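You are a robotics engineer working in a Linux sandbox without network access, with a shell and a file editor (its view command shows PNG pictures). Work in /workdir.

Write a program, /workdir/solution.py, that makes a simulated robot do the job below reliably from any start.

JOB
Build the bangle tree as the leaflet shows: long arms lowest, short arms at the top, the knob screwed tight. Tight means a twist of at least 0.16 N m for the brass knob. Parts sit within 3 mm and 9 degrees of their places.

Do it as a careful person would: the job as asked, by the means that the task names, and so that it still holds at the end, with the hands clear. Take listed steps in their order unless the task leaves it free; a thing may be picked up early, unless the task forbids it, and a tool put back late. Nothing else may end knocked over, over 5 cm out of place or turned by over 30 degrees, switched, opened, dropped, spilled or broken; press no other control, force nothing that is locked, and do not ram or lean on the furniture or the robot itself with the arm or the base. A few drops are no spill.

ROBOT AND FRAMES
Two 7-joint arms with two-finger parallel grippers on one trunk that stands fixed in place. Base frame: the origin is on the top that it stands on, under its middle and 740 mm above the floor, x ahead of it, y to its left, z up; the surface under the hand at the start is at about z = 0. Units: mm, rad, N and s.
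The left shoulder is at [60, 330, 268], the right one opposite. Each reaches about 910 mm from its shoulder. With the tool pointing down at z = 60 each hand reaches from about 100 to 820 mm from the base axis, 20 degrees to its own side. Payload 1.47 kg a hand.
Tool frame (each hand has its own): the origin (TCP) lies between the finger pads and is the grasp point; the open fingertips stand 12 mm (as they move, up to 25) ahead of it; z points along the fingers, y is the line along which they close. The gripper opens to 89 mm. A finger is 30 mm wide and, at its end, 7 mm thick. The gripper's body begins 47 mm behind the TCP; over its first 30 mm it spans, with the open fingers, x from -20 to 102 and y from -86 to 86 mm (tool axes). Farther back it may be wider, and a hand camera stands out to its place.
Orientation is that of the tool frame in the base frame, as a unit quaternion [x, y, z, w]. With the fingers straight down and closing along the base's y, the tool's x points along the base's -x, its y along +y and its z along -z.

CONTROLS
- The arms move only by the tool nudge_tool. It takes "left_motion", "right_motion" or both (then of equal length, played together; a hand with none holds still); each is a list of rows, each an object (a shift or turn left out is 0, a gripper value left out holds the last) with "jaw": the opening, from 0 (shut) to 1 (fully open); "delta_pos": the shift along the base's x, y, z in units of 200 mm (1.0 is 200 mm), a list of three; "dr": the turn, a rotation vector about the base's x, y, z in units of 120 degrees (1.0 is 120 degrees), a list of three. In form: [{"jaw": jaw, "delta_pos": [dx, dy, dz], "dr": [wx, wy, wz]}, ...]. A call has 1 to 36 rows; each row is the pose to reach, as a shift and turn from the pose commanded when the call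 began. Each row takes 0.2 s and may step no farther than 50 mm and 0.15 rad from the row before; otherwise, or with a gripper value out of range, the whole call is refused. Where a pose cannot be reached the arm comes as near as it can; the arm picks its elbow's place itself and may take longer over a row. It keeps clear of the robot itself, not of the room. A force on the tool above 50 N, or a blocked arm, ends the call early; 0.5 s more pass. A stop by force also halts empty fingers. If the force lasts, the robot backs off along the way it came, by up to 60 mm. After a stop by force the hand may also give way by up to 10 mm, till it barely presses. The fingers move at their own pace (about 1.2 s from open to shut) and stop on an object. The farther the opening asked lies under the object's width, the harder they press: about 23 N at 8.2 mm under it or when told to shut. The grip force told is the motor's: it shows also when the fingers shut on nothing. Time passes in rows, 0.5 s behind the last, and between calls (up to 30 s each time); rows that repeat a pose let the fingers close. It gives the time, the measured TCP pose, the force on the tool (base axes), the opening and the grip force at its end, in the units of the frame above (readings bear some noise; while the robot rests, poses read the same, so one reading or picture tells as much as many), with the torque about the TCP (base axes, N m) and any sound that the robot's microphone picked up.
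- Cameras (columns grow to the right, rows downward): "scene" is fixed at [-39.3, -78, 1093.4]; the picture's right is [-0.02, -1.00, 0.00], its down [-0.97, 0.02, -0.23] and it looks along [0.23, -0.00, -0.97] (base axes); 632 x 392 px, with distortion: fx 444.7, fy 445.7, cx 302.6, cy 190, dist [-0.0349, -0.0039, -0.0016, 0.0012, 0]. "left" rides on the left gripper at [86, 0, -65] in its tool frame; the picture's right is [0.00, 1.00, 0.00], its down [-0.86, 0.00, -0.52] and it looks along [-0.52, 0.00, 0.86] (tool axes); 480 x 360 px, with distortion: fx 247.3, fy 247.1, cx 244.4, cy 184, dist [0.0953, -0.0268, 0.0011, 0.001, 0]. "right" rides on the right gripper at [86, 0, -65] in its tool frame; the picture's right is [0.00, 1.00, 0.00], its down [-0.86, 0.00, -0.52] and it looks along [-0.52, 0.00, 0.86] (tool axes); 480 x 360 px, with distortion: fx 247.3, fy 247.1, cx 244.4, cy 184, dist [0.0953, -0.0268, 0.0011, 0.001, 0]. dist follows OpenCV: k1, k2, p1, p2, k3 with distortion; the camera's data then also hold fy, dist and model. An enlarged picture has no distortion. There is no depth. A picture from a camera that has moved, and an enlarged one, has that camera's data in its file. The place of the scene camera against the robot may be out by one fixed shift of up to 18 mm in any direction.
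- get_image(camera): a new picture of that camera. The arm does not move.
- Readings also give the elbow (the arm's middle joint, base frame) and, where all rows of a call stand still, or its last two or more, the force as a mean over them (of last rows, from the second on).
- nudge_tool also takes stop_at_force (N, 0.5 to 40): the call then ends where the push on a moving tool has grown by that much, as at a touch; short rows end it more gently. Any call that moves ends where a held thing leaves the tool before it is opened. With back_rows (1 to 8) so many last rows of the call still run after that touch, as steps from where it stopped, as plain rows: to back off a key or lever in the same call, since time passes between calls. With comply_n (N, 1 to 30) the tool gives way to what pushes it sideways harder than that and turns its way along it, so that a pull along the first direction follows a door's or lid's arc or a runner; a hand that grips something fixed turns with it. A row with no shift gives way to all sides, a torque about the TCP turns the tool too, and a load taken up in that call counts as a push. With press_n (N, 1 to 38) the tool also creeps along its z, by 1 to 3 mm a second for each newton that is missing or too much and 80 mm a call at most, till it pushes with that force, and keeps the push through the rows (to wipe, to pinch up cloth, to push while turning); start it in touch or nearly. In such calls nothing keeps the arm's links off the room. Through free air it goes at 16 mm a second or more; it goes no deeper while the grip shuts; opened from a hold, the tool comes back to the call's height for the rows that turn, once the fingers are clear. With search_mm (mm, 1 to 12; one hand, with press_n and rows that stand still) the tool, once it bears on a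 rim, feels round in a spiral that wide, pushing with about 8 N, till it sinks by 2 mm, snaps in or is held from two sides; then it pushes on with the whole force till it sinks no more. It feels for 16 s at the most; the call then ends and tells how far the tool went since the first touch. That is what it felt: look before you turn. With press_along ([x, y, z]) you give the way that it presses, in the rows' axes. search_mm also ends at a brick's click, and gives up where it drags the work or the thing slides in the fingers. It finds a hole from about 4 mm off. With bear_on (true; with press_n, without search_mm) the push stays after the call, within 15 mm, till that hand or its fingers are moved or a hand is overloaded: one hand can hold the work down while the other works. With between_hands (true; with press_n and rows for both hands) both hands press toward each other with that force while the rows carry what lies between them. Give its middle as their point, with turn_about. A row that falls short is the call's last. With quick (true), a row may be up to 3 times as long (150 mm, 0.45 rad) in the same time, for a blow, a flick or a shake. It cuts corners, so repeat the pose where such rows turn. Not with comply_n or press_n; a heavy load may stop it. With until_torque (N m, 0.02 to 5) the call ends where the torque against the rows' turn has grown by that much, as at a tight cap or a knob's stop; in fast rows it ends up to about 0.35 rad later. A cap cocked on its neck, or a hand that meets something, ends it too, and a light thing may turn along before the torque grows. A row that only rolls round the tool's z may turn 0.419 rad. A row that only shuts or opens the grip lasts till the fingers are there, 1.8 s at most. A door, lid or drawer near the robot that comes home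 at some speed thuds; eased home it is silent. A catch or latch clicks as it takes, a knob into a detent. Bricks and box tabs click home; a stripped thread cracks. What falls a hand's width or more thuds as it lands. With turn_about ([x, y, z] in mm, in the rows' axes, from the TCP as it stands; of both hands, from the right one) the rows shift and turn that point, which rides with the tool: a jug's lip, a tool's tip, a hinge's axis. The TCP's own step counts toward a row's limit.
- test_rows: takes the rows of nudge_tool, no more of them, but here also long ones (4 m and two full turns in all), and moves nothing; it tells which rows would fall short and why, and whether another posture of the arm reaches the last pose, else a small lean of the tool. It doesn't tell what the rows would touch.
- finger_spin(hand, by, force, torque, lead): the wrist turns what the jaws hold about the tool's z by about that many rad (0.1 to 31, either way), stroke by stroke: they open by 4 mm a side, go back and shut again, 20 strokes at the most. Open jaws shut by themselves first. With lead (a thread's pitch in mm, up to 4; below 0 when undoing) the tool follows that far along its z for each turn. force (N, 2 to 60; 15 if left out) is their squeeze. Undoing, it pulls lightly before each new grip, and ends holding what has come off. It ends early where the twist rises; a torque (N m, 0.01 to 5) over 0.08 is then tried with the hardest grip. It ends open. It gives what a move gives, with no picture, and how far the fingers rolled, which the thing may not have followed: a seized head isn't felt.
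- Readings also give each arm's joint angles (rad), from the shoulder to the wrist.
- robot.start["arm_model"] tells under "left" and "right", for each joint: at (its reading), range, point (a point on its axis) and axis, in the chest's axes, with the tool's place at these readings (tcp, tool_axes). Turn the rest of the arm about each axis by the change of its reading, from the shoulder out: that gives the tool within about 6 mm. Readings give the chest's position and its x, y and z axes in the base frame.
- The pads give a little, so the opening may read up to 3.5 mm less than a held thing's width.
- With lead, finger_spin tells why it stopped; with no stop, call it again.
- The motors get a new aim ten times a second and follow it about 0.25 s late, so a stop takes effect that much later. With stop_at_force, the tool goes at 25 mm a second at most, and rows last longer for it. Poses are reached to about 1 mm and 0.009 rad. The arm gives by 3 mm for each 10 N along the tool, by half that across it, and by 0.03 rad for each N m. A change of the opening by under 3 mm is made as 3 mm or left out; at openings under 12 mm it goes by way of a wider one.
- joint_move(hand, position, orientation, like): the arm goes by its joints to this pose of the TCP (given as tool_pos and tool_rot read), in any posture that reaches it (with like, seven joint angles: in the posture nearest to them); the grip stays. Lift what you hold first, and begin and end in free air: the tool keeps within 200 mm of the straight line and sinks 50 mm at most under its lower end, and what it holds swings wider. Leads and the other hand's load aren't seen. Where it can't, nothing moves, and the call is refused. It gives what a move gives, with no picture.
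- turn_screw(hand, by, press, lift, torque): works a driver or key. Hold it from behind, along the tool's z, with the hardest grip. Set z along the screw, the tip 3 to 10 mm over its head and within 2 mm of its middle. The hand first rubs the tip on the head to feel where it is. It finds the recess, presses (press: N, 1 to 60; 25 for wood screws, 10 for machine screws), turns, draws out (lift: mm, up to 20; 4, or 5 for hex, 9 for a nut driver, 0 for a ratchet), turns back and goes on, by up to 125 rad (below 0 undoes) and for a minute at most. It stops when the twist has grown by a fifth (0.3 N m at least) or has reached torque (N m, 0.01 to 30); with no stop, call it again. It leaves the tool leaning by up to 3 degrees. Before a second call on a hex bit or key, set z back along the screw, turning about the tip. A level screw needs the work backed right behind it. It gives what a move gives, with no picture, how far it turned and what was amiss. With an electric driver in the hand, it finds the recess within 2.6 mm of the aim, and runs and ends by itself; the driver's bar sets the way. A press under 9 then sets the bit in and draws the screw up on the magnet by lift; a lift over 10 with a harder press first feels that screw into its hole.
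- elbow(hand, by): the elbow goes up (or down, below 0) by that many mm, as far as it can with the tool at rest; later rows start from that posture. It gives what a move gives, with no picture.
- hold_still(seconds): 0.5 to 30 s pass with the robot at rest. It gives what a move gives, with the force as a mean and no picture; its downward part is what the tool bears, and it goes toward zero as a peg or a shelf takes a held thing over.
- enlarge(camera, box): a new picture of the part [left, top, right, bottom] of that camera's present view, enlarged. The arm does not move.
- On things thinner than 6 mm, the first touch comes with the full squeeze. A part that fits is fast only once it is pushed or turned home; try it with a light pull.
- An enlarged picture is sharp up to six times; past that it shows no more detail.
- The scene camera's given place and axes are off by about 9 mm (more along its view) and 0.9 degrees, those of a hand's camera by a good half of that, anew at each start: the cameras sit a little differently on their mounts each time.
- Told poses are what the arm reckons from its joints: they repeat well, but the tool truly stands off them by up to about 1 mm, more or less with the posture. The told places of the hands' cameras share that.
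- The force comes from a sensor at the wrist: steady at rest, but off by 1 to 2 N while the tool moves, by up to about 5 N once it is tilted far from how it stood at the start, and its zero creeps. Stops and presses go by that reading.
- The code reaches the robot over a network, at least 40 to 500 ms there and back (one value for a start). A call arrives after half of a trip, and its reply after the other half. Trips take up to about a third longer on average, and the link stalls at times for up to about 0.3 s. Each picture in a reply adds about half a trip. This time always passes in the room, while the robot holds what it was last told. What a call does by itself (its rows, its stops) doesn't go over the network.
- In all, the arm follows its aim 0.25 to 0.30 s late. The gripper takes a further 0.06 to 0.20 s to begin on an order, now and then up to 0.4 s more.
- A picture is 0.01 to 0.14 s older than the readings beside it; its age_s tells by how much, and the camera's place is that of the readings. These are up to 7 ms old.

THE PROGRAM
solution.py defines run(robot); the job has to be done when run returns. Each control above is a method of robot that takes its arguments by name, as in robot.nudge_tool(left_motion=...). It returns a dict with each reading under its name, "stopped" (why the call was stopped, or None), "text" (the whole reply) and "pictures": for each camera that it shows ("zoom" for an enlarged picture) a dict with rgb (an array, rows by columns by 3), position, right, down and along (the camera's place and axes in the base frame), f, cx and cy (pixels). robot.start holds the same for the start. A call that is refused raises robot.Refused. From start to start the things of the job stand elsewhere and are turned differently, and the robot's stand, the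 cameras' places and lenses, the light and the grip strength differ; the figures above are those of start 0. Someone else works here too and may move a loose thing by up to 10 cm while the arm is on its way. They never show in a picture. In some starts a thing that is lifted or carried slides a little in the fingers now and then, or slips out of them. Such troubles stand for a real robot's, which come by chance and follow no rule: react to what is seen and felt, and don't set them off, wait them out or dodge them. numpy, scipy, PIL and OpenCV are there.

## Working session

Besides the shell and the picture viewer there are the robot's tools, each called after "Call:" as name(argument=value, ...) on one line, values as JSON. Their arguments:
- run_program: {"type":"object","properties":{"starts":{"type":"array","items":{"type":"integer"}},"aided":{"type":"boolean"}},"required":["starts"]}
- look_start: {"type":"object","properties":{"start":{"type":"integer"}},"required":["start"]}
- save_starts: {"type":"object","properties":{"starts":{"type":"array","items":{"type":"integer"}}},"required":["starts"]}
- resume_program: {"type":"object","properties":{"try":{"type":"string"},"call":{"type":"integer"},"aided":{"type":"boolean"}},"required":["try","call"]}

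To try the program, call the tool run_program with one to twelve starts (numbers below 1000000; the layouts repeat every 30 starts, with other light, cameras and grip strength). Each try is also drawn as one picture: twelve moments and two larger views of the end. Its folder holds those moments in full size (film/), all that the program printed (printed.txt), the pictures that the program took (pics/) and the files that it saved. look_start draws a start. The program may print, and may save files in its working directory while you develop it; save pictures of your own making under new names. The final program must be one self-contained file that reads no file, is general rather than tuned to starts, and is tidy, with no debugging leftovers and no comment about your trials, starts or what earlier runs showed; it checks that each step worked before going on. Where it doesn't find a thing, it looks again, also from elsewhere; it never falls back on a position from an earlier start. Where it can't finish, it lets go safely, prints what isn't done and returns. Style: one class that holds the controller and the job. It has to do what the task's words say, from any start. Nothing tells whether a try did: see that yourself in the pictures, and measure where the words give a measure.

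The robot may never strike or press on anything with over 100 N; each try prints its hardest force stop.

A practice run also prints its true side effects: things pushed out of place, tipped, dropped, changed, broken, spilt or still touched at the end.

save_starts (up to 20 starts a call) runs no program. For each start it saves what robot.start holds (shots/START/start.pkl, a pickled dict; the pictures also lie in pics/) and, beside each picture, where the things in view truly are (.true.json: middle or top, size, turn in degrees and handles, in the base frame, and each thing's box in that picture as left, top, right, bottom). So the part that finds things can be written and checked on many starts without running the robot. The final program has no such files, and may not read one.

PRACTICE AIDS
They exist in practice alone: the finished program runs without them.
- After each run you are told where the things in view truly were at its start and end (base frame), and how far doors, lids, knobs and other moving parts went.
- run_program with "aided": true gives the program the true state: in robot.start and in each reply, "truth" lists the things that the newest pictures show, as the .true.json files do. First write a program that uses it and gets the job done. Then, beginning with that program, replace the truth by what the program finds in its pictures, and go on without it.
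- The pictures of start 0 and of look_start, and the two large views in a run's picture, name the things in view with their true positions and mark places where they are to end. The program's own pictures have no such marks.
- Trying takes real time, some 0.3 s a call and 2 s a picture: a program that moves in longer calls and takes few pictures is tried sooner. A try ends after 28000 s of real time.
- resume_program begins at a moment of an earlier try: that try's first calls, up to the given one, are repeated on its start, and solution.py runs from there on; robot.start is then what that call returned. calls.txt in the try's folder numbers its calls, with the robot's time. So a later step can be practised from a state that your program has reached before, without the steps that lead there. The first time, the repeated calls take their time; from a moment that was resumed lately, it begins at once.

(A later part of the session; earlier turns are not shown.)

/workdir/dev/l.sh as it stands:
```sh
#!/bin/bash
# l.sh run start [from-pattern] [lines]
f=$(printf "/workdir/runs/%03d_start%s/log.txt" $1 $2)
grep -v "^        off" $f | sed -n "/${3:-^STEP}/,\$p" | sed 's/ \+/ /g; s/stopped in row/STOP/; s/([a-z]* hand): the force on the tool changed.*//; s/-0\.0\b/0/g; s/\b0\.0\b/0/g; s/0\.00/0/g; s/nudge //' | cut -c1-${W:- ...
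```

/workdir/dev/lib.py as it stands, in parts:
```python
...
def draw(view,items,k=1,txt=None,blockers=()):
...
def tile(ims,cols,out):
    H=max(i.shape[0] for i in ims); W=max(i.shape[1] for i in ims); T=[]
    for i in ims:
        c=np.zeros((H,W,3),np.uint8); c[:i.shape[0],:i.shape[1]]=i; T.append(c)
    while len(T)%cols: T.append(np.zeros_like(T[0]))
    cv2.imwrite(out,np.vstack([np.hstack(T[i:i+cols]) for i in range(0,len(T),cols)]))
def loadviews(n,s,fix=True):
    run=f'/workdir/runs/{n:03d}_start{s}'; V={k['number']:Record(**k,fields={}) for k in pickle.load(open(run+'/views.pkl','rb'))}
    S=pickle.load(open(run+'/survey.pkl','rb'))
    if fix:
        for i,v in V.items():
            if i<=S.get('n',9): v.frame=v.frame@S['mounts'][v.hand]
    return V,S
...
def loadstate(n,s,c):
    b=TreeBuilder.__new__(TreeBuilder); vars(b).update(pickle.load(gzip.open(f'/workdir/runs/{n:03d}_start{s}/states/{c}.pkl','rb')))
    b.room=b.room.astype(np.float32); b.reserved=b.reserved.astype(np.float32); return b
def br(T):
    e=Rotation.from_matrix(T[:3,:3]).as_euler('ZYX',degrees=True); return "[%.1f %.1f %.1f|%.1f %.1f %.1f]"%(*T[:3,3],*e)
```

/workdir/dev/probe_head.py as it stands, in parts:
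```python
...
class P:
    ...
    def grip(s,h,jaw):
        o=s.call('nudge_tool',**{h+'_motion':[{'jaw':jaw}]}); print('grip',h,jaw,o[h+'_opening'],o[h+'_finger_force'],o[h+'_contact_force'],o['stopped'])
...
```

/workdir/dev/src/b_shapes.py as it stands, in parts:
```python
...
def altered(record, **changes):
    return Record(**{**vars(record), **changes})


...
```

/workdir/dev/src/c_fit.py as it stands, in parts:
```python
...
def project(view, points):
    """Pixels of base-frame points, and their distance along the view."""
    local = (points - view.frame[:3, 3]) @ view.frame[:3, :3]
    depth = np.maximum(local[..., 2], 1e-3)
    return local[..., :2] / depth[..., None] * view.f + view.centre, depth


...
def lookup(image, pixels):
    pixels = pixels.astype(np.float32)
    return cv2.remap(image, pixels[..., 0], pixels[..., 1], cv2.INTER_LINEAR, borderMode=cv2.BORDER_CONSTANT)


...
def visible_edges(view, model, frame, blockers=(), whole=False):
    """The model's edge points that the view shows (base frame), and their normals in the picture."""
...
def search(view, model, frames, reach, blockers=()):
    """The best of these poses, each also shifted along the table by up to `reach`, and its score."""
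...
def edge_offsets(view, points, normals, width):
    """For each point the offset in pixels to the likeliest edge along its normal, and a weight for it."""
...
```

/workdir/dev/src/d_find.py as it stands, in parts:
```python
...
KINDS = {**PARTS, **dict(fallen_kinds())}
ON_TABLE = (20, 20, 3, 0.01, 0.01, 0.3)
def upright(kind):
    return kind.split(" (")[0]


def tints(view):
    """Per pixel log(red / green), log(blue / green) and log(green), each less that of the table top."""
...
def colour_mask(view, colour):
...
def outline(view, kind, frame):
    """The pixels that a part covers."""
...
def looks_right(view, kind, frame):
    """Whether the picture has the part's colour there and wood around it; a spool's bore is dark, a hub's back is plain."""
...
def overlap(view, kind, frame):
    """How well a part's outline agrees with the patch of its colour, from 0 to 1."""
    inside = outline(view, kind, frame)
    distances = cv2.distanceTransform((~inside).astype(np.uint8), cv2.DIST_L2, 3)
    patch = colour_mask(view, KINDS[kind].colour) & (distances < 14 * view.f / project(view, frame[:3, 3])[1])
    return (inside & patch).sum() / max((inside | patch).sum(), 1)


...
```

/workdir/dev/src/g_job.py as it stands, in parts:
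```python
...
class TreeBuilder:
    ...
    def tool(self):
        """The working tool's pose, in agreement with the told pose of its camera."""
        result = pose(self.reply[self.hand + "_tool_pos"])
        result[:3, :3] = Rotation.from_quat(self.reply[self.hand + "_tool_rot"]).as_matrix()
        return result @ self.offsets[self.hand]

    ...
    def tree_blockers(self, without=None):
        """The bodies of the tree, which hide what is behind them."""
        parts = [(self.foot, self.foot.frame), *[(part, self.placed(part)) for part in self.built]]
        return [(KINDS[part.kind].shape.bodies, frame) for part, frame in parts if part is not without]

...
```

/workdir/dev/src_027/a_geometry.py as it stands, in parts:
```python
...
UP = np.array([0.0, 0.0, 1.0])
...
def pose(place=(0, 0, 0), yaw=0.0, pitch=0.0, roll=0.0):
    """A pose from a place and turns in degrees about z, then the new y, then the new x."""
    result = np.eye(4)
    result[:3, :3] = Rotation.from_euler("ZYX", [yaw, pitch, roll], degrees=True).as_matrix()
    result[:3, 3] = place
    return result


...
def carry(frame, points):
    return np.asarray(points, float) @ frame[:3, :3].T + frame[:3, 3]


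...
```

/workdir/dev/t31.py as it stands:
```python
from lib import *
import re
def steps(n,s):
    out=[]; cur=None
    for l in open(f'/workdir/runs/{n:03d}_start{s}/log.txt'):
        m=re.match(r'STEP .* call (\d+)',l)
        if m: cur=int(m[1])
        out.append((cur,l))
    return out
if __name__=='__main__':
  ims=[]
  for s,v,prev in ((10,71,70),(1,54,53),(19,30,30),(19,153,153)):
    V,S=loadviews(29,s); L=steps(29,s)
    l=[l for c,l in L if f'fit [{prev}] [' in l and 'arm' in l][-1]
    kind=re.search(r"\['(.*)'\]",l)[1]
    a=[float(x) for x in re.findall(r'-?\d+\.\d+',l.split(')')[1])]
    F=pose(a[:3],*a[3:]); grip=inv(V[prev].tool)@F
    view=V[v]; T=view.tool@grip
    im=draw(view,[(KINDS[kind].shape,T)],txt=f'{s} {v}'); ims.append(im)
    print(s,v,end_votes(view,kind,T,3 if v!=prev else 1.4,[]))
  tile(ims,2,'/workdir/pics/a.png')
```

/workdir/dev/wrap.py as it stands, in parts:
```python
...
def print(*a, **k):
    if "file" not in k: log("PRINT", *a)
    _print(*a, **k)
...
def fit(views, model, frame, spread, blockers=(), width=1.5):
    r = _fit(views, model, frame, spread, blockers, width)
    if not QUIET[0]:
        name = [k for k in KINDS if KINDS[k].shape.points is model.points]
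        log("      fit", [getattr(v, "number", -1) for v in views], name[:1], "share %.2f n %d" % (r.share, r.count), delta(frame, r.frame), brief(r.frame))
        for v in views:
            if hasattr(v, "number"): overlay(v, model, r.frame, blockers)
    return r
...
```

```bash
cd /workdir/dev; cat armstat2.py; ls -la *.pkl; free -m
```

```text
import sys,re,glob,numpy as np,collections
tab=collections.defaultdict(list)
for n in sys.argv[1:]:
  for f in sorted(glob.glob('/workdir/runs/%03d_start*/log.txt'%int(n))):
    for step in open(f).read().split('\nSTEP ')[1:]:
        m=re.search(r'plan (\w+) arm (\w+) fit.*take \[\S+ \S+ \S+\|(\S+).*give \[\S+ \S+ (\S+)\|(\S+) (\S+)',step)
        if not m or 'arm' not in step.split('\n')[0]: continue
        z0=float(m.group(4)); fits=re.findall(r"fit \[(\d+)\] \['\w+ arm'\] share (\S+) n (\d+) \((\S+) (\S+) (\S+)\|(\S+) (\S+) (\S+)\) \[\S+ \S+ (\S+)\|(\S+) (\S+)",step)
        if len(fits)<3: continue
        stops=[float(x)-z0 for x in re.findall(r'nudge \d+ \[\S+ \S+ (\S+)\|.*stopped in row',step)]
        flip=abs((float(m.group(3))-float(fits[0][10])+180)%360-180)>90
        tab[('head side' if flip else 'hook side',round(float(m.group(6))))].append((sum(s>8 for s in stops),float(fits[0][9]),f.split('/')[3][9:],fits[0][0],m.group(1)[0]))
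for k in sorted(tab): print(k,len(tab[k]),'z mean %.2f sd %.2f'%(np.mean([t[1] for t in tab[k]]),np.std([t[1] for t in tab[k]])),[t for t in tab[k] if t[0]])
-rw-r--r-- 1 agent agent     96752 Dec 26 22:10 arb0.pkl
-rw-r--r-- 1 agent agent     96300 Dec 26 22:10 arb1.pkl
-rw-r--r-- 1 agent agent 106709254 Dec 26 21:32 inhand.pkl
-rw-r--r-- 1 agent agent 138291013 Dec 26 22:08 pregrasp.pkl
               total        used        free      shared  buff/cache   available
Mem:            3984         364        3209          13         658        3620
Swap:              0           0           0
```

```bash
cd /workdir/dev; cat > t33.py <<'E'
from t31 import *
import glob,collections
# all in-hand views of run 029 with the grip from the newest in-hand fit; test with simulated slides
def votes2(view, kind, frame, slack, mode):
    model, hues, votes = KINDS[kind].shape, tints(view)[..., :2], np.zeros(2)
    body = hues[outline(view, kind, frame) & (view.rgb.max(2) > 50)]
    for end, sign in enumerate((-1, 1)):
        chosen = (np.abs(model.tangents[:, 1]) > 0.9) & (sign * model.points[:, 0] > KINDS[kind].length / 2 - 4)
        edge = altered(model, points=model.points[chosen], tangents=model.tangents[chosen])
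        points, normals = visible_edges(view, edge, frame, view.extra)
        if len(points) > 1 and len(body):
            pixels, depth = project(view, points)
            reach = slack * view.f / depth.mean()
            inward = project(view, carry(frame, 9 * UP))[0] - pixels.mean(0)
            inside = lookup(hues, (pixels + 1.3 * reach * inward / norm(inward))[None])[0]
            o,w=edge_offsets(view, points, normals, reach); o2,w2=edge_offsets(view, points, normals, reach/2)
            a=np.mean((w > 0.2) & (np.abs(o) < reach)) >= 0.5
            sharp={0:a,1:a or np.mean(w2>0.5)>=0.5,2:np.mean((w2*np.exp(2*(o2/reach)**2)>0.6)&(abs(o2)<reach))>=0.5}[mode]
            votes[end] = 2 if sharp and np.median(norm(inside - np.median(body, 0), axis=1)) < 0.3 else -1
    return votes
res=collections.defaultdict(list)
for s in (10,11,14,15,1,19):
    V,S=loadviews(29,s); L=steps(29,s); grip=None; i=0
    while i<len(L):
        c,l=L[i]; i+=1
        m=re.match(r"\s+fit \[(\d+)\] \['(\w+ arm)'\]",l)
        if m:
            a=[float(x) for x in re.findall(r'-?\d+\.\d+',l.split(')')[1])]; kind=m[2]; grip=inv(V[int(m[1])].tool)@pose(a[:3],*a[3:])
        m=re.match(r"\s+votes (\d+)",l)
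        if m:
            ids=[int(m[1])]; m2=re.match(r"\s+votes (\d+)",L[i][1])
            if m2: ids.append(int(m2[1])); i+=1
            b=loadstate(29,s,c); slack=1.4 if m2 else 3
            for k in ids: V[k].extra=b.tree_blockers(); V[k].blockers=V[k].blockers[:1]
            moves={'none':np.eye(4),'x+3':pose((3,0,0)),'x-3':pose((-3,0,0)),'z-3':pose((0,0,-3))} if m2 else {'none':np.eye(4),'p15':pose((-20,0,9))@pose(pitch=15)@pose((20,0,-9)),'p-15':pose((-20,0,9))@pose(pitch=-15)@pose((20,0,-9))}
            for name,M in moves.items():
                for mode in (0,1,2):
                    bad=min(sum(votes2(V[k],kind,V[k].tool@grip@M,slack,mode) for k in ids))<0
                    res[slack,name,mode].append(bad)
                    if name=='none' and bad: print(s,ids,mode,end='; ')
print()
for k in res: print(k,len(res[k]),'%.2f'%np.mean(res[k]))
E
python3 t33.py
```

```text
10 [44, 45] 0; 10 [44, 45] 1; 10 [44, 45] 2; 10 [71] 0; 10 [143, 144] 0; 10 [143, 144] 1; 10 [143, 144] 2; 10 [152, 153] 0; 10 [152, 153] 1; 10 [152, 153] 2; 1 [54] 0; 19 [29, 30] 0; 19 [29, 30] 1; 19 [152, 153] 0; 19 [152, 153] 1; 19 [152, 153] 2; 
(1.4, 'none', 0) 76 0.07
(1.4, 'none', 1) 76 0.07
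(1.4, 'none', 2) 76 0.05
(1.4, 'x+3', 0) 76 0.67
(1.4, 'x+3', 1) 76 0.67
(1.4, 'x+3', 2) 76 0.79
(1.4, 'x-3', 0) 76 0.79
(1.4, 'x-3', 1) 76 0.79
(1.4, 'x-3', 2) 76 0.78
(1.4, 'z-3', 0) 76 0.68
(1.4, 'z-3', 1) 76 0.68
(1.4, 'z-3', 2) 76 0.75
(3, 'none', 0) 70 0.03
(3, 'none', 1) 70 0.00
(3, 'none', 2) 70 0.00
(3, 'p15', 0) 70 0.27
(3, 'p15', 1) 70 0.24
(3, 'p15', 2) 70 0.26
(3, 'p-15', 0) 70 0.20
(3, 'p-15', 1) 70 0.20
(3, 'p-15', 2) 70 0.41
```

```bash
cd /workdir; for r in 027 029; do for f in runs/${r}_start*/log.txt; do grep -B4 "finge 0" $f | awk -v f=$f '/nudge/{split($0,a,/[\[|]/); split(a[2],b," "); s=s" "b[3]} /finge/{if(s)print f,s; s=""}'; done; done; grep -h "finge 0" runs/029_start1[45]/log.txt | cut -c100-400; dev/l.sh 29 10 "^STEP 5 long arm t 1420" 30
```

```text
runs/027_start16/log.txt  230.7 227.2 225.7 222.6
runs/027_start18/log.txt  232.3 227.7 227.4 223.2
runs/027_start2/log.txt  231.2 227.6 225.9 222.1
runs/027_start4/log.txt  229.5 226.2 224.4 222.4
runs/027_start5/log.txt  230.9 227.3 226.1 222.9
runs/027_start6/log.txt  231.6 228.4 226.8 223.0
runs/029_start1/log.txt  236.5 230.3 226.1 222.6
runs/029_start11/log.txt  236.6 231.4 226.0 223.2
runs/029_start14/log.txt  235.6 231.0 225.9 222.8
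runs/029_start15/log.txt  236.0 231.3 226.4 225.2
runs/029_start19/log.txt  235.8 230.9 225.8 225.4
runs/029_start19/log.txt  235.0 230.3 224.8 222.4
 j7 2.5 e 554 fingers rolled: 18.85|strokes: 7
 j7 3.1 e 433 fingers rolled: 16.93|strokes: 6
.6 j7 1.4 e 535 fingers rolled: 1.745|strokes: 3|stopped: the twist at the wrist rose to the torque asked for
9 j7 3.1 e 487 fingers rolled: 18.85|strokes: 7
.9 j7 3.1 e 482 fingers rolled: 15.708|strokes: 6
7 0.6 e 543 fingers rolled: 6.336|strokes: 5|stopped: the twist at the wrist rose to the torque asked for
STEP 5 long arm t 1420.1 call 1168
 not in reach r 8 [392.8 193.4 30.4|42.5 -15.0 180.0] right hand would fall short: row 7, 8 (row 7: joint 6, 7 at its end (1 is at the shoulder); short by 60.0 mm and 0.07 rad
 t1443.2 r 11 [435.0 -219.4 399.6|80.3 -30.8 179.7] F [ 0.4 0.3 -2.1] M 0.11 o 14.1 j3 1.7 j7 1.4 e 544 
 t1448.1 r joint 0 [31.0 -659.2 400.0|-95.0 -0.1 -179.7] F [ 0.4 0.2 -1.8] M 0.05 o 14.1 j3 0 j7 0 e 553 
 plan long arm right move cost 11.9 take [525.6 -318.9 30.4|-2.5 -15.0 180.0] give [392.8 193.4 30.4|42.5 -15.0 180.0]
 t1449.3 r 1 [31.2 -659.3 400.0|-95.0 -0.1 -179.7] F [ 0.4 0.1 -2.1] M 0.04 o 22.0 j3 0 j7 0 e 553 
 t1454.7 r 23 [525.8 -317.3 85.5|-2.6 -15.0 179.8] F [ 0.3 0.1 -2.1] M 0.04 o 22.0 j3 0.8 j7 0.4 e 552 
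 fit [166] ['long arm'] share 0.73 n 216 (0.75 -0.02 1.79|-0.02 0 -0.10) [529.6 -320.8 1.3|177.4 0 0]
 fit [166] ['long arm'] share 0.73 n 216 (0.60 -0.03 0.83|-0.01 0 -0.11) [529.8 -320.8 2.3|177.4 0 0]
STEP 5 long arm t 1455.8 call 1178
 plan long arm right move cost 11.9 take [526.8 -320.7 31.7|-2.6 -15.0 180.0] give [459.9 157.2 30.4|87.4 -15.0 180.0]
 t1466.3 r 1 [524.9 -317.3 86.7|-2.7 -15.0 179.7] F [ 0.3 0.2 -2. ] M 0.03 o 22.0 j3 0.8 j7 0.4 e 552 
 t1467.6 r 3 [526.8 -320.3 86.5|-2.9 -15.0 -179.7] F [ 0.3 0.1 -2.2] M 0.03 o 22.0 j3 0.8 j7 0.4 e 551 
 fit [167] ['long arm'] share 0.80 n 168 (0.25 -0.26 1.49|-0 0 0.03) [524.4 -320.5 1.0|177.4 0 0]
 fit [167] ['long arm'] share 0.83 n 176 (1.44 -0.28 0.41|-0 -0 0.04) [522.7 -320.4 1.9|177.4 0 0]
STEP 5 long arm t 1468.7 call 1184
 plan long arm right move cost 11.9 take [519.9 -320.3 32.3|-2.6 -15.0 180.0] give [459.9 157.2 30.4|87.4 -15.0 180.0]
 t1480.9 r 1 [527.1 -319.9 86.4|-2.8 -15.0 -179.8] F [ 0.2 0. -2.1] M 0.05 o 22.0 j3 0.8 j7 0.4 e 551 
 t1482.3 r 3 [520.3 -320.4 87.5|-2.4 -15.0 -179.9] F [ 0.2 0.1 -2.2] M 0.04 o 22.0 j3 0.9 j7 0.3 e 554 
 fit [168] ['long arm'] share 0.99 n 208 (-0.32 -0.07 0.76|-0 0.01 -0.02) [520.0 -320.4 0.3|177.4 0 0]
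 fit [168] ['long arm'] share 0.99 n 208 (0.14 -0.06 -1.07|-0 0.01 -0.03) [520.0 -320.4 0.4|177.4 0 0]
 t1485.1 r 3 [517.1 -319.8 65.4|-2.5 -15.0 -179.9] F [ 0.2 0.1 -2. ] M 0.04 o 22.0 j3 0.8 j7 0.5 e 547 
 t1487.3 r 7 [517.2 -320.7 30.3|-2.7 -15.0 -179.9] F [ 0.1 0. -2.1] M 0.06 o 22.0 j3 0.6 j7 0.7 e 533 
 t1488.7 r 1 [517.2 -320.7 30.3|-2.7 -15.0 -179.9] F [ 0.2 -0.1 -2.1] M 0.05 o 7.9 j3 0.6 j7 0.7 e 533 
 t1494.0 r 22 [458.7 156.8 50.6|87.5 -14.9 179.6] F [ 0.2 0.1 -2.2] M 0.05 o 7.9 j3 0.8 j7 -0.3 e 431 
 t1497.1 r 12 [460.0 157.1 30.3|87.4 -15.0 -179.9] F [-0.4 -0.8 1.5] M -0.01 o 7.9 j3 0.8 j7 -0.3 e 418 
 t1498.3 r 1 [460.3 157.0 28.9|87.4 -14.9 -180.0] F [ 0.5 -0.4 -0.1] M 0.03 o 16.7 j3 0.8 j7 -0.3 e 417 
 t1499.6 r 3 [460.5 156.8 57.6|87.4 -15.0 -179.9] F [ 0.5 0.1 -2.2] M 0.05 o 16.7 j3 0.9 j7 -0.3 e 431 
STEP 5 long arm t 1499.6 call 1202
 t1514.9 r 15 [459.9 156.7 399.5|87.4 -15.0 -179.9] F [ 0.3 0.2 -2. ] M 0.04 o 16.7 j3 1.1 j7 -0.4 e 490 
```

```bash
cd /workdir/dev; cat > t34.py <<'E'
from lib import *
V,S=loadviews(29,10); view=V[22]; kind='medium arm'; guess=pose((369.2,87.8,0),26.5)
ims=[]
for lie, about in KINDS.items():
    if upright(lie) == kind and not about.askew:
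        turns = [flip + turn for flip in (0, 180) for turn in range(-21, 22, 3)]
        frame, sc = search(view, about.shape, [guess @ pose(yaw=turn) for turn in turns], 24)
        f2,s2=search(view,about.shape,[frame @ pose(yaw=turn) for turn in (-2, 0, 2)],3)
        r=fit([view],about.shape,f2,ON_TABLE,width=2.5)
        inside = outline(view, lie, r.frame); around = (cv2.dilate(inside.astype(np.uint8), np.ones((15, 15))) > 0) & ~inside
        print(lie,br(r.frame),'%.2f %.2f share %.2f'%(sc,s2,r.share),looks_right(view,lie,r.frame),'col %.2f wood %.2f'%(colour_mask(view,'pink')[inside].mean(),(colour_mask(view, "wood") & (tints(view)[..., 2] > -0.7))[around].mean()),overlap(view,lie,r.frame))
        ims.append(draw(view,[(about.shape,r.frame)],txt=lie))
ims.append(np.dstack([colour_mask(view,'pink')*255]*3).astype(np.uint8))
t=tints(view); ims.append(np.clip(t*[200,200,100]+128,0,255).astype(np.uint8))
tile(ims,3,'/workdir/pics/a.png')
print(t[190,240],t[200,240],t[180,240],t[150,240],t[215,240])
E
python3 t34.py
```

```text
medium arm [368.6 89.2 1.0|27.4 -0.5 0.1] 0.76 0.81 share 0.92 False col 0.40 wood 0.35 0.4003065805321362
medium arm (on its left side) [364.6 94.0 0.5|24.2 0.3 0.2] 0.56 0.42 share 0.39 False col 0.04 wood 0.62 0.03285724857544587
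medium arm (on its right side) [364.6 96.2 2.7|25.3 -0.7 -0.3] 0.66 0.50 share 0.48 False col 0.05 wood 0.55 0.036794171220400726
medium arm (upside down) [367.2 86.2 -5.1|30.8 2.3 -2.8] 0.60 0.56 share 0.68 True col 0.35 wood 0.43 0.3271461716937355
[ 0.14  0.11 -0.72] [0.05 0.24 0.33] [ 0.18  0.16 -0.83] [ 0.03  0.02 -0.55] [ 0.17 -0.14 -1.21]
```

View /workdir/pics/a.png

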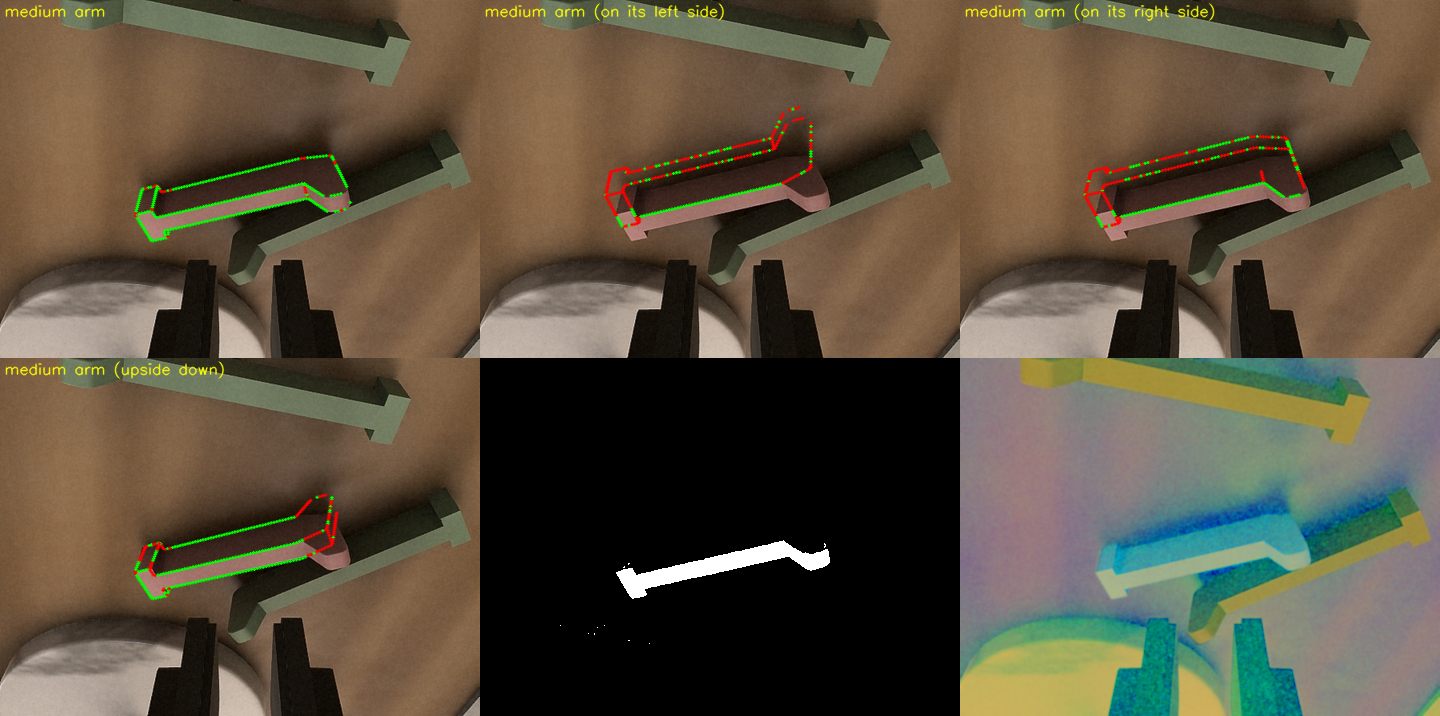

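```bash
cd /workdir; grep -h "  lie " runs/028_start*/log.txt | sed 's/ \+/ /g' | awk '{n=NF; print $0}' | sed 's/ lie //; s/\[[^ ]* [^ ]* /z /; s/|[^ ]* / tilt /' | sort | head -70
```

```text
dark hub (upside down) 0.56 z -0.6 tilt -0.4 -0.2]
dark hub (upside down) 0.70 z 2.9 tilt -3.3 2.9]
dark hub 0.48 z 2.9 tilt 1.2 -4.0]
dark hub 0.55 z -0.3 tilt 0.0 -0.0]
dark hub 0.57 z -0.1 tilt -0.0 0.1]
knob (on its side) 0.92 z 0.7 tilt -3.8 0.1]
long arm (on its left side) 0.70 z 1.6 tilt -0.6 -2.5]
long arm (on its left side) 0.71 z 3.5 tilt 0.4 -1.1]
long arm (on its left side) 0.77 z -2.7 tilt -0.3 0.7]
long arm (on its left side) 0.82 z 2.7 tilt -0.1 -1.0]
long arm (on its left side) 0.82 z 4.9 tilt -0.7 -0.2]
long arm (on its left side) 0.86 z -0.7 tilt 0.5 3.6]
long arm (on its left side) 0.92 z -0.3 tilt 0.2 3.7]
long arm (on its right side) 0.32 z 0.8 tilt 1.0 0.2]
long arm (on its right side) 0.71 z 2.3 tilt -0.4 0.6]
long arm (on its right side) 0.73 z -2.6 tilt -0.8 0.1]
long arm (on its right side) 0.75 z -3.3 tilt -0.6 -4.0]
long arm (on its right side) 0.77 z -2.4 tilt 0.1 -0.7]
long arm (on its right side) 0.79 z -4.3 tilt -0.3 -4.4]
long arm (on its right side) 0.89 z -0.3 tilt 0.4 -3.2]
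long arm (upside down) 0.66 z 2.3 tilt 0.2 0.1]
long arm (upside down) 0.67 z 1.0 tilt 0.5 1.2]
long arm (upside down) 0.68 z -5.6 tilt 2.6 2.9]
long arm (upside down) 0.72 z 2.3 tilt -0.3 -0.7]
long arm (upside down) 0.75 z -0.0 tilt 0.5 -1.2]
long arm (upside down) 0.76 z -0.8 tilt -0.0 1.2]
long arm (upside down) 0.80 z -2.7 tilt -0.0 -0.5]
long arm 0.80 z 1.2 tilt -0.6 0.3]
long arm 0.84 z -0.1 tilt -0.7 -1.3]
long arm 0.85 z 0.4 tilt -0.5 -0.8]
long arm 0.92 z 0.4 tilt -0.4 0.8]
long arm 0.93 z -0.3 tilt -0.1 0.2]
long arm 0.93 z -0.4 tilt 0.1 0.1]
long arm 0.94 z 0.3 tilt 0.2 -0.2]
medium arm (on its left side) 0.64 z 5.0 tilt -0.6 -0.7]
medium arm (on its left side) 0.71 z 2.1 tilt -2.1 3.4]
medium arm (on its left side) 0.77 z 0.2 tilt -1.5 -0.4]
medium arm (on its left side) 0.81 z -2.9 tilt 0.6 -1.5]
medium arm (on its left side) 0.88 z 3.6 tilt 0.7 -1.9]
medium arm (on its right side) 0.53 z 2.6 tilt -0.2 0.2]
medium arm (on its right side) 0.69 z 2.4 tilt -1.0 -3.4]
medium arm (on its right side) 0.76 z -0.4 tilt 0.5 -0.7]
medium arm (on its right side) 0.94 z -0.2 tilt 0.4 -1.3]
medium arm (upside down) 0.54 z -0.5 tilt 1.3 -0.7]
medium arm (upside down) 0.69 z 3.6 tilt 0.4 0.4]
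medium arm (upside down) 0.79 z -6.2 tilt 1.8 2.7]
medium arm (upside down) 0.83 z -2.7 tilt 2.2 3.6]
medium arm 0.72 z -0.1 tilt -0.6 0.3]
medium arm 0.90 z -0.0 tilt 0.3 0.8]
medium arm 0.90 z -0.4 tilt 0.1 -0.3]
medium arm 0.99 z 0.7 tilt -0.1 -0.0]
pale hub 0.29 z -0.0 tilt 0.0 0.1]
pale hub 0.30 z 0.5 tilt -0.1 0.2]
pale hub 0.31 z -0.1 tilt 0.0 0.0]
pale hub 0.33 z 0.0 tilt 0.3 -0.6]
pale hub 0.33 z 0.9 tilt 0.0 -0.1]
short arm (on its left side) 0.69 z -3.4 tilt 0.1 -1.0]
short arm (on its left side) 0.76 z 0.3 tilt 0.5 3.0]
short arm (on its left side) 0.86 z 4.6 tilt 0.2 -0.3]
short arm (on its left side) 0.94 z -0.0 tilt 0.5 3.0]
short arm (on its right side) 0.75 z 0.2 tilt 0.3 3.2]
short arm (on its right side) 0.83 z -0.7 tilt -0.8 -1.1]
short arm (upside down) 0.58 z 0.1 tilt 0.9 -0.2]
short arm (upside down) 0.82 z 3.7 tilt 0.3 -0.3]
short arm 0.76 z 0.1 tilt -0.3 -0.3]
short arm 0.81 z -0.0 tilt -0.2 -0.0]
short arm 0.83 z 4.2 tilt 0.1 0.3]
short arm 0.96 z 1.2 tilt -0.3 0.0]
spool (on its side) 0.47 z -1.9 tilt -0.0 -0.0]
spool (on its side) 0.90 z -0.6 tilt -0.1 0.0]
```

```bash
cd /workdir; grep -E "^STEP|plan|not in reach" runs/029_start1/log.txt | sed -n '/STEP 5 long arm t 446/,/STEP 6/p' | sed 's/ \+/ /g; s/-0\.0\b/0/g; s/\b0\.0\b/0/g; s/hand would fall short//' | cut -c1-230; grep -h "not in reach" runs/029_start*/log.txt | sed 's/.*(row [0-9]*: //; s/;.*//; s/(1 is.*//' | sort | uniq -c | sort -rn
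```

```text
STEP 5 long arm t 446.2 call 303
 not in reach l 11 [337.4 -110.2 89.9|-92.0 12.0 180.0] left : row 10, 11 (row 10: the arm would meet the robot's body; short by 55.0 mm and 1.868 rad; another posture of the arm reaches the last pose)
 not in reach l 11 [337.2 -115.0 91.4|-92.0 24.0 180.0] left : row 10, 11 (row 10: the arm would meet the robot's body; short by 57.0 mm and 1.885 rad; another posture of the arm reaches the last pose)
 plan long arm right fit cost 5.2 take [423.3 228.1 29.9|1.4 12.0 180.0] give [337.4 -110.2 89.9|-92.0 12.0 180.0]
STEP 5 long arm t 554.8 call 381
 not in reach r 6 [338.3 -114.7 91.4|-91.6 24.0 -180.0] right : row 6 (row 6: joint 2, 7 at its end (1 is at the shoulder); short by 153.0 mm and 0 rad; another posture of the arm reaches the last pose)
 not in reach r 6 [338.5 -109.9 89.9|-91.6 12.0 -180.0] right : row 6 (row 6: joint 2, 7 at its end (1 is at the shoulder); short by 59.0 mm and 0.017 rad; another posture of the arm reaches the last pose)
 not in reach r 9 [338.4 -110.9 91.7|88.4 -30.0 -180.0] right : row 6 (row 6: joint 7 at its end (1 is at the shoulder); short by 6.0 mm and 0.14 rad; another posture of the arm reaches the last pose)
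 not in reach l 17 [338.4 -110.9 91.7|88.4 -30.0 180.0] left : row 9, 10, 11, 12, 13, 14, 15, 16, 17 (row 9: joint 7 at its end (1 is at the shoulder); short by 34.0 mm and 1.361 rad; another posture of the arm reaches the last po
 not in reach l 12 [421.4 -198.8 31.7|-133.5 -30.0 180.0] left : row 9, 10, 11, 12 (row 9: joint 7 at its end (1 is at the shoulder); short by 34.0 mm and 1.361 rad; another posture of the arm reaches the last pose)
 not in reach r 10 [420.1 96.5 27.2|91.5 0 180.0] right : row 9, 10 (row 9: joint 7 at its end (1 is at the shoulder); short by 50.0 mm and 1.641 rad; another posture of the arm reaches the last pose)
 not in reach r 11 [380.1 156.5 27.2|91.5 0 180.0] right : row 10, 11 (row 10: joint 7 at its end (1 is at the shoulder); short by 53.0 mm and 1.815 rad; another posture of the arm reaches the last pose)
 plan long arm right move cost 8.9 take [417.2 -203.2 27.2|46.5 0 180.0] give [417.6 97.5 27.2|46.5 0 180.0]
STEP 5 long arm t 608.3 call 414
 not in reach l 13 [338.4 -110.9 91.7|88.4 -30.0 180.0] left : row 5, 6, 7, 8, 9, 10, 11, 12, 13 (row 5: joint 7 at its end (1 is at the shoulder); short by 17.0 mm and 0.593 rad; another posture of the arm reaches the last pose)
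 not in reach l 7 [422.2 102.6 31.7|-133.5 -30.0 180.0] left : row 5, 6, 7 (row 5: joint 7 at its end (1 is at the shoulder); short by 17.0 mm and 0.593 rad; another posture of the arm reaches the last pose)
 plan long arm right move cost 8.4 take [418.0 98.2 27.2|46.5 0 180.0] give [417.6 97.5 27.2|46.5 0 180.0]
STEP 5 long arm t 657.2 call 437
 plan long arm right move cost 8.7 take [409.8 89.3 27.2|46.8 0 180.0] give [460.5 24.5 27.2|91.8 0 180.0]
STEP 5 long arm t 688.1 call 455
 not in reach l 13 [338.4 -110.9 91.7|88.4 -30.0 180.0] left : row 7, 8, 9, 10, 11, 12, 13 (row 7: joint 7 at its end (1 is at the shoulder); short by 34.0 mm and 1.257 rad; another posture of the arm reaches the last pose)
 not in reach l 8 [459.7 43.1 31.7|-88.1 -30.0 180.0] left : row 7, 8 (row 7: joint 7 at its end (1 is at the shoulder); short by 34.0 mm and 1.257 rad; another posture of the arm reaches the last pose)
 not in reach r 13 [418.7 139.5 27.2|91.9 0 180.0] right : row 9, 10, 11, 12, 13 (row 9: joint 7 at its end (1 is at the shoulder); short by 44.0 mm and 1.623 rad; another posture of the arm reaches the last pose)
 not in reach r 10 [458.5 80.0 27.2|91.9 0 180.0] right : row 9, 10 (row 9: joint 7 at its end (1 is at the shoulder); short by 44.0 mm and 1.623 rad; another posture of the arm reaches the last pose)
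 not in reach r 12 [460.5 24.5 27.2|91.9 0 180.0] right : row 8, 9, 10, 11, 12 (row 8: joint 7 at its end (1 is at the shoulder); short by 41.0 mm and 1.484 rad; another posture of the arm reaches the last pose)
 not in reach r 9 [460.3 25.0 27.2|91.9 0 180.0] right : row 8, 9 (row 8: joint 7 at its end (1 is at the shoulder); short by 41.0 mm and 1.484 rad; another posture of the arm reaches the last pose)
 not in reach r 12 [419.9 102.8 30.4|91.9 15.0 180.0] right : row 8, 9, 10, 11, 12 (row 8: joint 7 at its end (1 is at the shoulder); short by 44.0 mm and 1.553 rad; another posture of the arm reaches the last pose)
 not in reach r 9 [459.7 43.3 30.4|91.9 15.0 180.0] right : row 8, 9 (row 8: joint 7 at its end (1 is at the shoulder); short by 44.0 mm and 1.553 rad; another posture of the arm reaches the last pose)
 not in reach r 13 [418.9 133.2 30.4|91.9 -15.0 180.0] right : row 9, 10, 11, 12, 13 (row 9: joint 7 at its end (1 is at the shoulder); short by 44.0 mm and 1.553 rad; another posture of the arm reaches the last pose)
 not in reach r 10 [458.7 73.7 30.4|91.9 -15.0 180.0] right : row 9, 10 (row 9: joint 7 at its end (1 is at the shoulder); short by 44.0 mm and 1.553 rad; another posture of the arm reaches the last pose)
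 not in reach l 12 [420.5 84.5 27.2|-88.1 0 180.0] left : row 8, 9, 10, 11, 12 (row 8: joint 7 at its end (1 is at the shoulder); short by 40.0 mm and 1.414 rad; another posture of the arm reaches the last pose)
 not in reach l 9 [460.3 25.0 27.2|-88.1 0 180.0] left : row 8, 9 (row 8: joint 7 at its end (1 is at the shoulder); short by 40.0 mm and 1.414 rad; another posture of the arm reaches the last pose)
 not in reach l 11 [418.7 139.5 27.2|-88.1 0 180.0] left : row 7, 8, 9, 10, 11 (row 7: joint 7 at its end (1 is at the shoulder); short by 37.0 mm and 1.292 rad; another posture of the arm reaches the last pose)
 not in reach l 8 [458.5 80.0 27.2|-88.1 0 180.0] left : row 7, 8 (row 7: joint 7 at its end (1 is at the shoulder); short by 37.0 mm and 1.292 rad; another posture of the arm reaches the last pose)
 not in reach r 12 [421.1 66.5 27.2|91.9 0 180.0] right : row 8, 9, 10, 11, 12 (row 8: joint 7 at its end (1 is at the shoulder); short by 40.0 mm and 1.431 rad; another posture of the arm reaches the last pose)
 not in reach r 9 [460.9 7.0 27.2|91.9 0 180.0] right : row 8, 9 (row 8: joint 7 at its end (1 is at the shoulder); short by 40.0 mm and 1.431 rad; another posture of the arm reaches the last pose)
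 not in reach r 13 [418.5 145.7 30.4|91.9 15.0 180.0] right : row 9, 10, 11, 12, 13 (row 9: joint 7 at its end (1 is at the shoulder); short by 47.0 mm and 1.658 rad; another posture of the arm reaches the last pose)
 not in reach r 10 [458.3 86.2 30.4|91.9 15.0 180.0] right : row 9, 10 (row 9: joint 7 at its end (1 is at the shoulder); short by 47.0 mm and 1.658 rad; another posture of the arm reaches the last pose)
 plan long arm right move cost 10.7 take [460.3 25.0 27.2|-88.1 0 180.0] give [395.5 160.5 27.2|1.9 0 180.0]
STEP 5 long arm t 743.7 call 494
 plan long arm left fit cost 7.3 take [376.7 159.9 31.7|2.0 -30.0 180.0] give [338.4 -110.9 91.7|88.4 -30.0 180.0]
STEP 6 spool t 823.6 call 546
     57 joint 7 at its end 
     29 the arm would meet the robot's body
     20 joint 2, 7 at its end 
      1 joint 6, 7 at its end 
```

```bash
cd /workdir; W=150 dev/l.sh 29 1 "^STEP 5 long arm t 608" 22;  W=150 dev/l.sh 29 1 "^STEP 5 long arm t 688" 14; python3 - <<'E'
import pickle,glob
s=pickle.load(open(glob.glob('/workdir/shots/*/start.pkl')[0],'rb'))
for j in s['arm_model']['right']['joints'] if 'joints' in s['arm_model']['right'] else s['arm_model']['right']: print(j)
E
```

```text
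STEP 5 long arm t 608.3 call 414
 t625.4 r 15 [418.0 97.1 400.0|46.5 0.3 180.0] F [-0.4 -0.5 -0.2] M 0.08 o 16.7 j3 0.9 j7 0.3 e 512 
 t628.7 r joint 0 [30.6 -658.9 401.0|-95.1 0.2 180.0] F [-0.4 -0.6 -0.7] M -0.07 o 16.7 j3 0 j7 0 e 554 
 not in reach l 13 [338.4 -110.9 91.7|88.4 -30.0 180.0] left hand would fall short: row 5, 6, 7, 8, 9, 10, 11, 12, 13 (row 5: joint 7 at its end (1 is
 not in reach l 7 [422.2 102.6 31.7|-133.5 -30.0 180.0] left hand would fall short: row 5, 6, 7 (row 5: joint 7 at its end (1 is at the shoulder); sho
 plan long arm right move cost 8.4 take [418.0 98.2 27.2|46.5 0 180.0] give [417.6 97.5 27.2|46.5 0 180.0]
 t631.2 r 1 [30.8 -658.9 400.9|-94.9 -0.1 179.9] F [-0.2 -0.2 -0.3] M -0.02 o 22.0 j3 0 j7 0 e 553 
 t639.5 r 35 [418.7 99.6 81.6|46.2 -0.1 -180.0] F [-0.1 -0.4 -0.4] M 0.06 o 22.0 j3 0.9 j7 0.5 e 470 
 fit [60] ['long arm'] share 0.94 n 208 (0.49 -0.08 0.73|0.01 -0.01 -0.03) [420.8 100.0 0.2|46.5 0 0]
 fit [60] ['long arm'] share 0.95 n 210 (-0.87 -0.04 -1.19|0.01 -0.02 -0.03) [420.8 100.0 0.3|46.5 0 0]
 t643.5 r 3 [418.5 98.0 62.6|46.8 -0.1 -179.9] F [-0.5 -0.2 0. ] M 0.07 o 22.0 j3 0.9 j7 0.5 e 463 
 t646.5 r 8 [418.7 97.6 26.9|46.3 0.1 -180.0] F [-0.6 -0.1 -0.1] M 0.08 o 22.0 j3 0.8 j7 0.5 e 449 
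 t648.1 r 1 [418.6 97.6 27.0|46.3 0 -179.9] F [-0.6 -0.3 -0.3] M 0.10 o 7.9 j3 0.8 j7 0.5 e 449 
 t650.0 r 3 [417.3 98.1 47.2|46.4 0 -179.9] F [-0.4 0.3 -0.3] M -0.01 o 7.9 j3 0.9 j7 0.5 e 458 
 t653.9 r 12 [418.1 98.2 27.0|46.8 0 180.0] F [-0.7 -0.3 0.3] M 0.10 o 7.9 j3 0.8 j7 0.5 e 450 STOP 12 
 t655.4 r 1 [418.1 98.2 27.0|46.8 0 180.0] F [-0.6 -0.1 -0.1] M 0.06 o 16.7 j3 0.8 j7 0.5 e 450 
 t657.2 r 3 [417.9 97.8 57.0|46.8 0 180.0] F [-0.5 -0.2 -0.6] M 0.07 o 16.7 j3 0.9 j7 0.5 e 463 
STEP 5 long arm t 657.2 call 437
 plan long arm right move cost 8.7 take [409.8 89.3 27.2|46.8 0 180.0] give [460.5 24.5 27.2|91.8 0 180.0]
 t666.7 r 1 [417.9 98.0 56.8|46.8 0 180.0] F [-0.6 -0.5 -0.5] M 0.11 o 22.0 j3 0.9 j7 0.5 e 463 
 t669.3 r 7 [409.3 89.0 82.3|46.8 0 180.0] F [-0.4 -0.1 0.2] M 0.03 o 22.0 j3 0.9 j7 0.5 e 481 
 fit [61] ['long arm'] share 0.96 n 287 (0.35 0.21 0.60|-0.07 -0 -0.04) [420.5 100.0 0.1|46.7 0 -0.1]
STEP 5 long arm t 688.1 call 455
 t704.8 r 15 [460.1 24.4 399.5|91.9 0.1 179.8] F [-0.5 -0.2 0. ] M 0.02 o 16.7 j3 1.3 j7 -0.6 e 519 
 t707.9 r joint 0 [31.0 -659.4 401.3|-94.9 0.2 179.9] F [-0.6 0.1 0.2] M 0 o 16.7 j3 0 j7 0 e 554 
 not in reach l 13 [338.4 -110.9 91.7|88.4 -30.0 180.0] left hand would fall short: row 7, 8, 9, 10, 11, 12, 13 (row 7: joint 7 at its end (1 is at th
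 not in reach l 8 [459.7 43.1 31.7|-88.1 -30.0 180.0] left hand would fall short: row 7, 8 (row 7: joint 7 at its end (1 is at the shoulder); short by
 not in reach r 13 [418.7 139.5 27.2|91.9 0 180.0] right hand would fall short: row 9, 10, 11, 12, 13 (row 9: joint 7 at its end (1 is at the shoulder
 not in reach r 10 [458.5 80.0 27.2|91.9 0 180.0] right hand would fall short: row 9, 10 (row 9: joint 7 at its end (1 is at the shoulder); short by 4
 not in reach r 12 [460.5 24.5 27.2|91.9 0 180.0] right hand would fall short: row 8, 9, 10, 11, 12 (row 8: joint 7 at its end (1 is at the shoulder);
 not in reach r 9 [460.3 25.0 27.2|91.9 0 180.0] right hand would fall short: row 8, 9 (row 8: joint 7 at its end (1 is at the shoulder); short by 41.
 not in reach r 12 [419.9 102.8 30.4|91.9 15.0 180.0] right hand would fall short: row 8, 9, 10, 11, 12 (row 8: joint 7 at its end (1 is at the should
 not in reach r 9 [459.7 43.3 30.4|91.9 15.0 180.0] right hand would fall short: row 8, 9 (row 8: joint 7 at its end (1 is at the shoulder); short by 
 not in reach r 13 [418.9 133.2 30.4|91.9 -15.0 180.0] right hand would fall short: row 9, 10, 11, 12, 13 (row 9: joint 7 at its end (1 is at the shou
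 not in reach r 10 [458.7 73.7 30.4|91.9 -15.0 180.0] right hand would fall short: row 9, 10 (row 9: joint 7 at its end (1 is at the shoulder); short 
 not in reach l 12 [420.5 84.5 27.2|-88.1 0 180.0] left hand would fall short: row 8, 9, 10, 11, 12 (row 8: joint 7 at its end (1 is at the shoulder);
at
range
point
axis
slides
tcp
tool_axes
```

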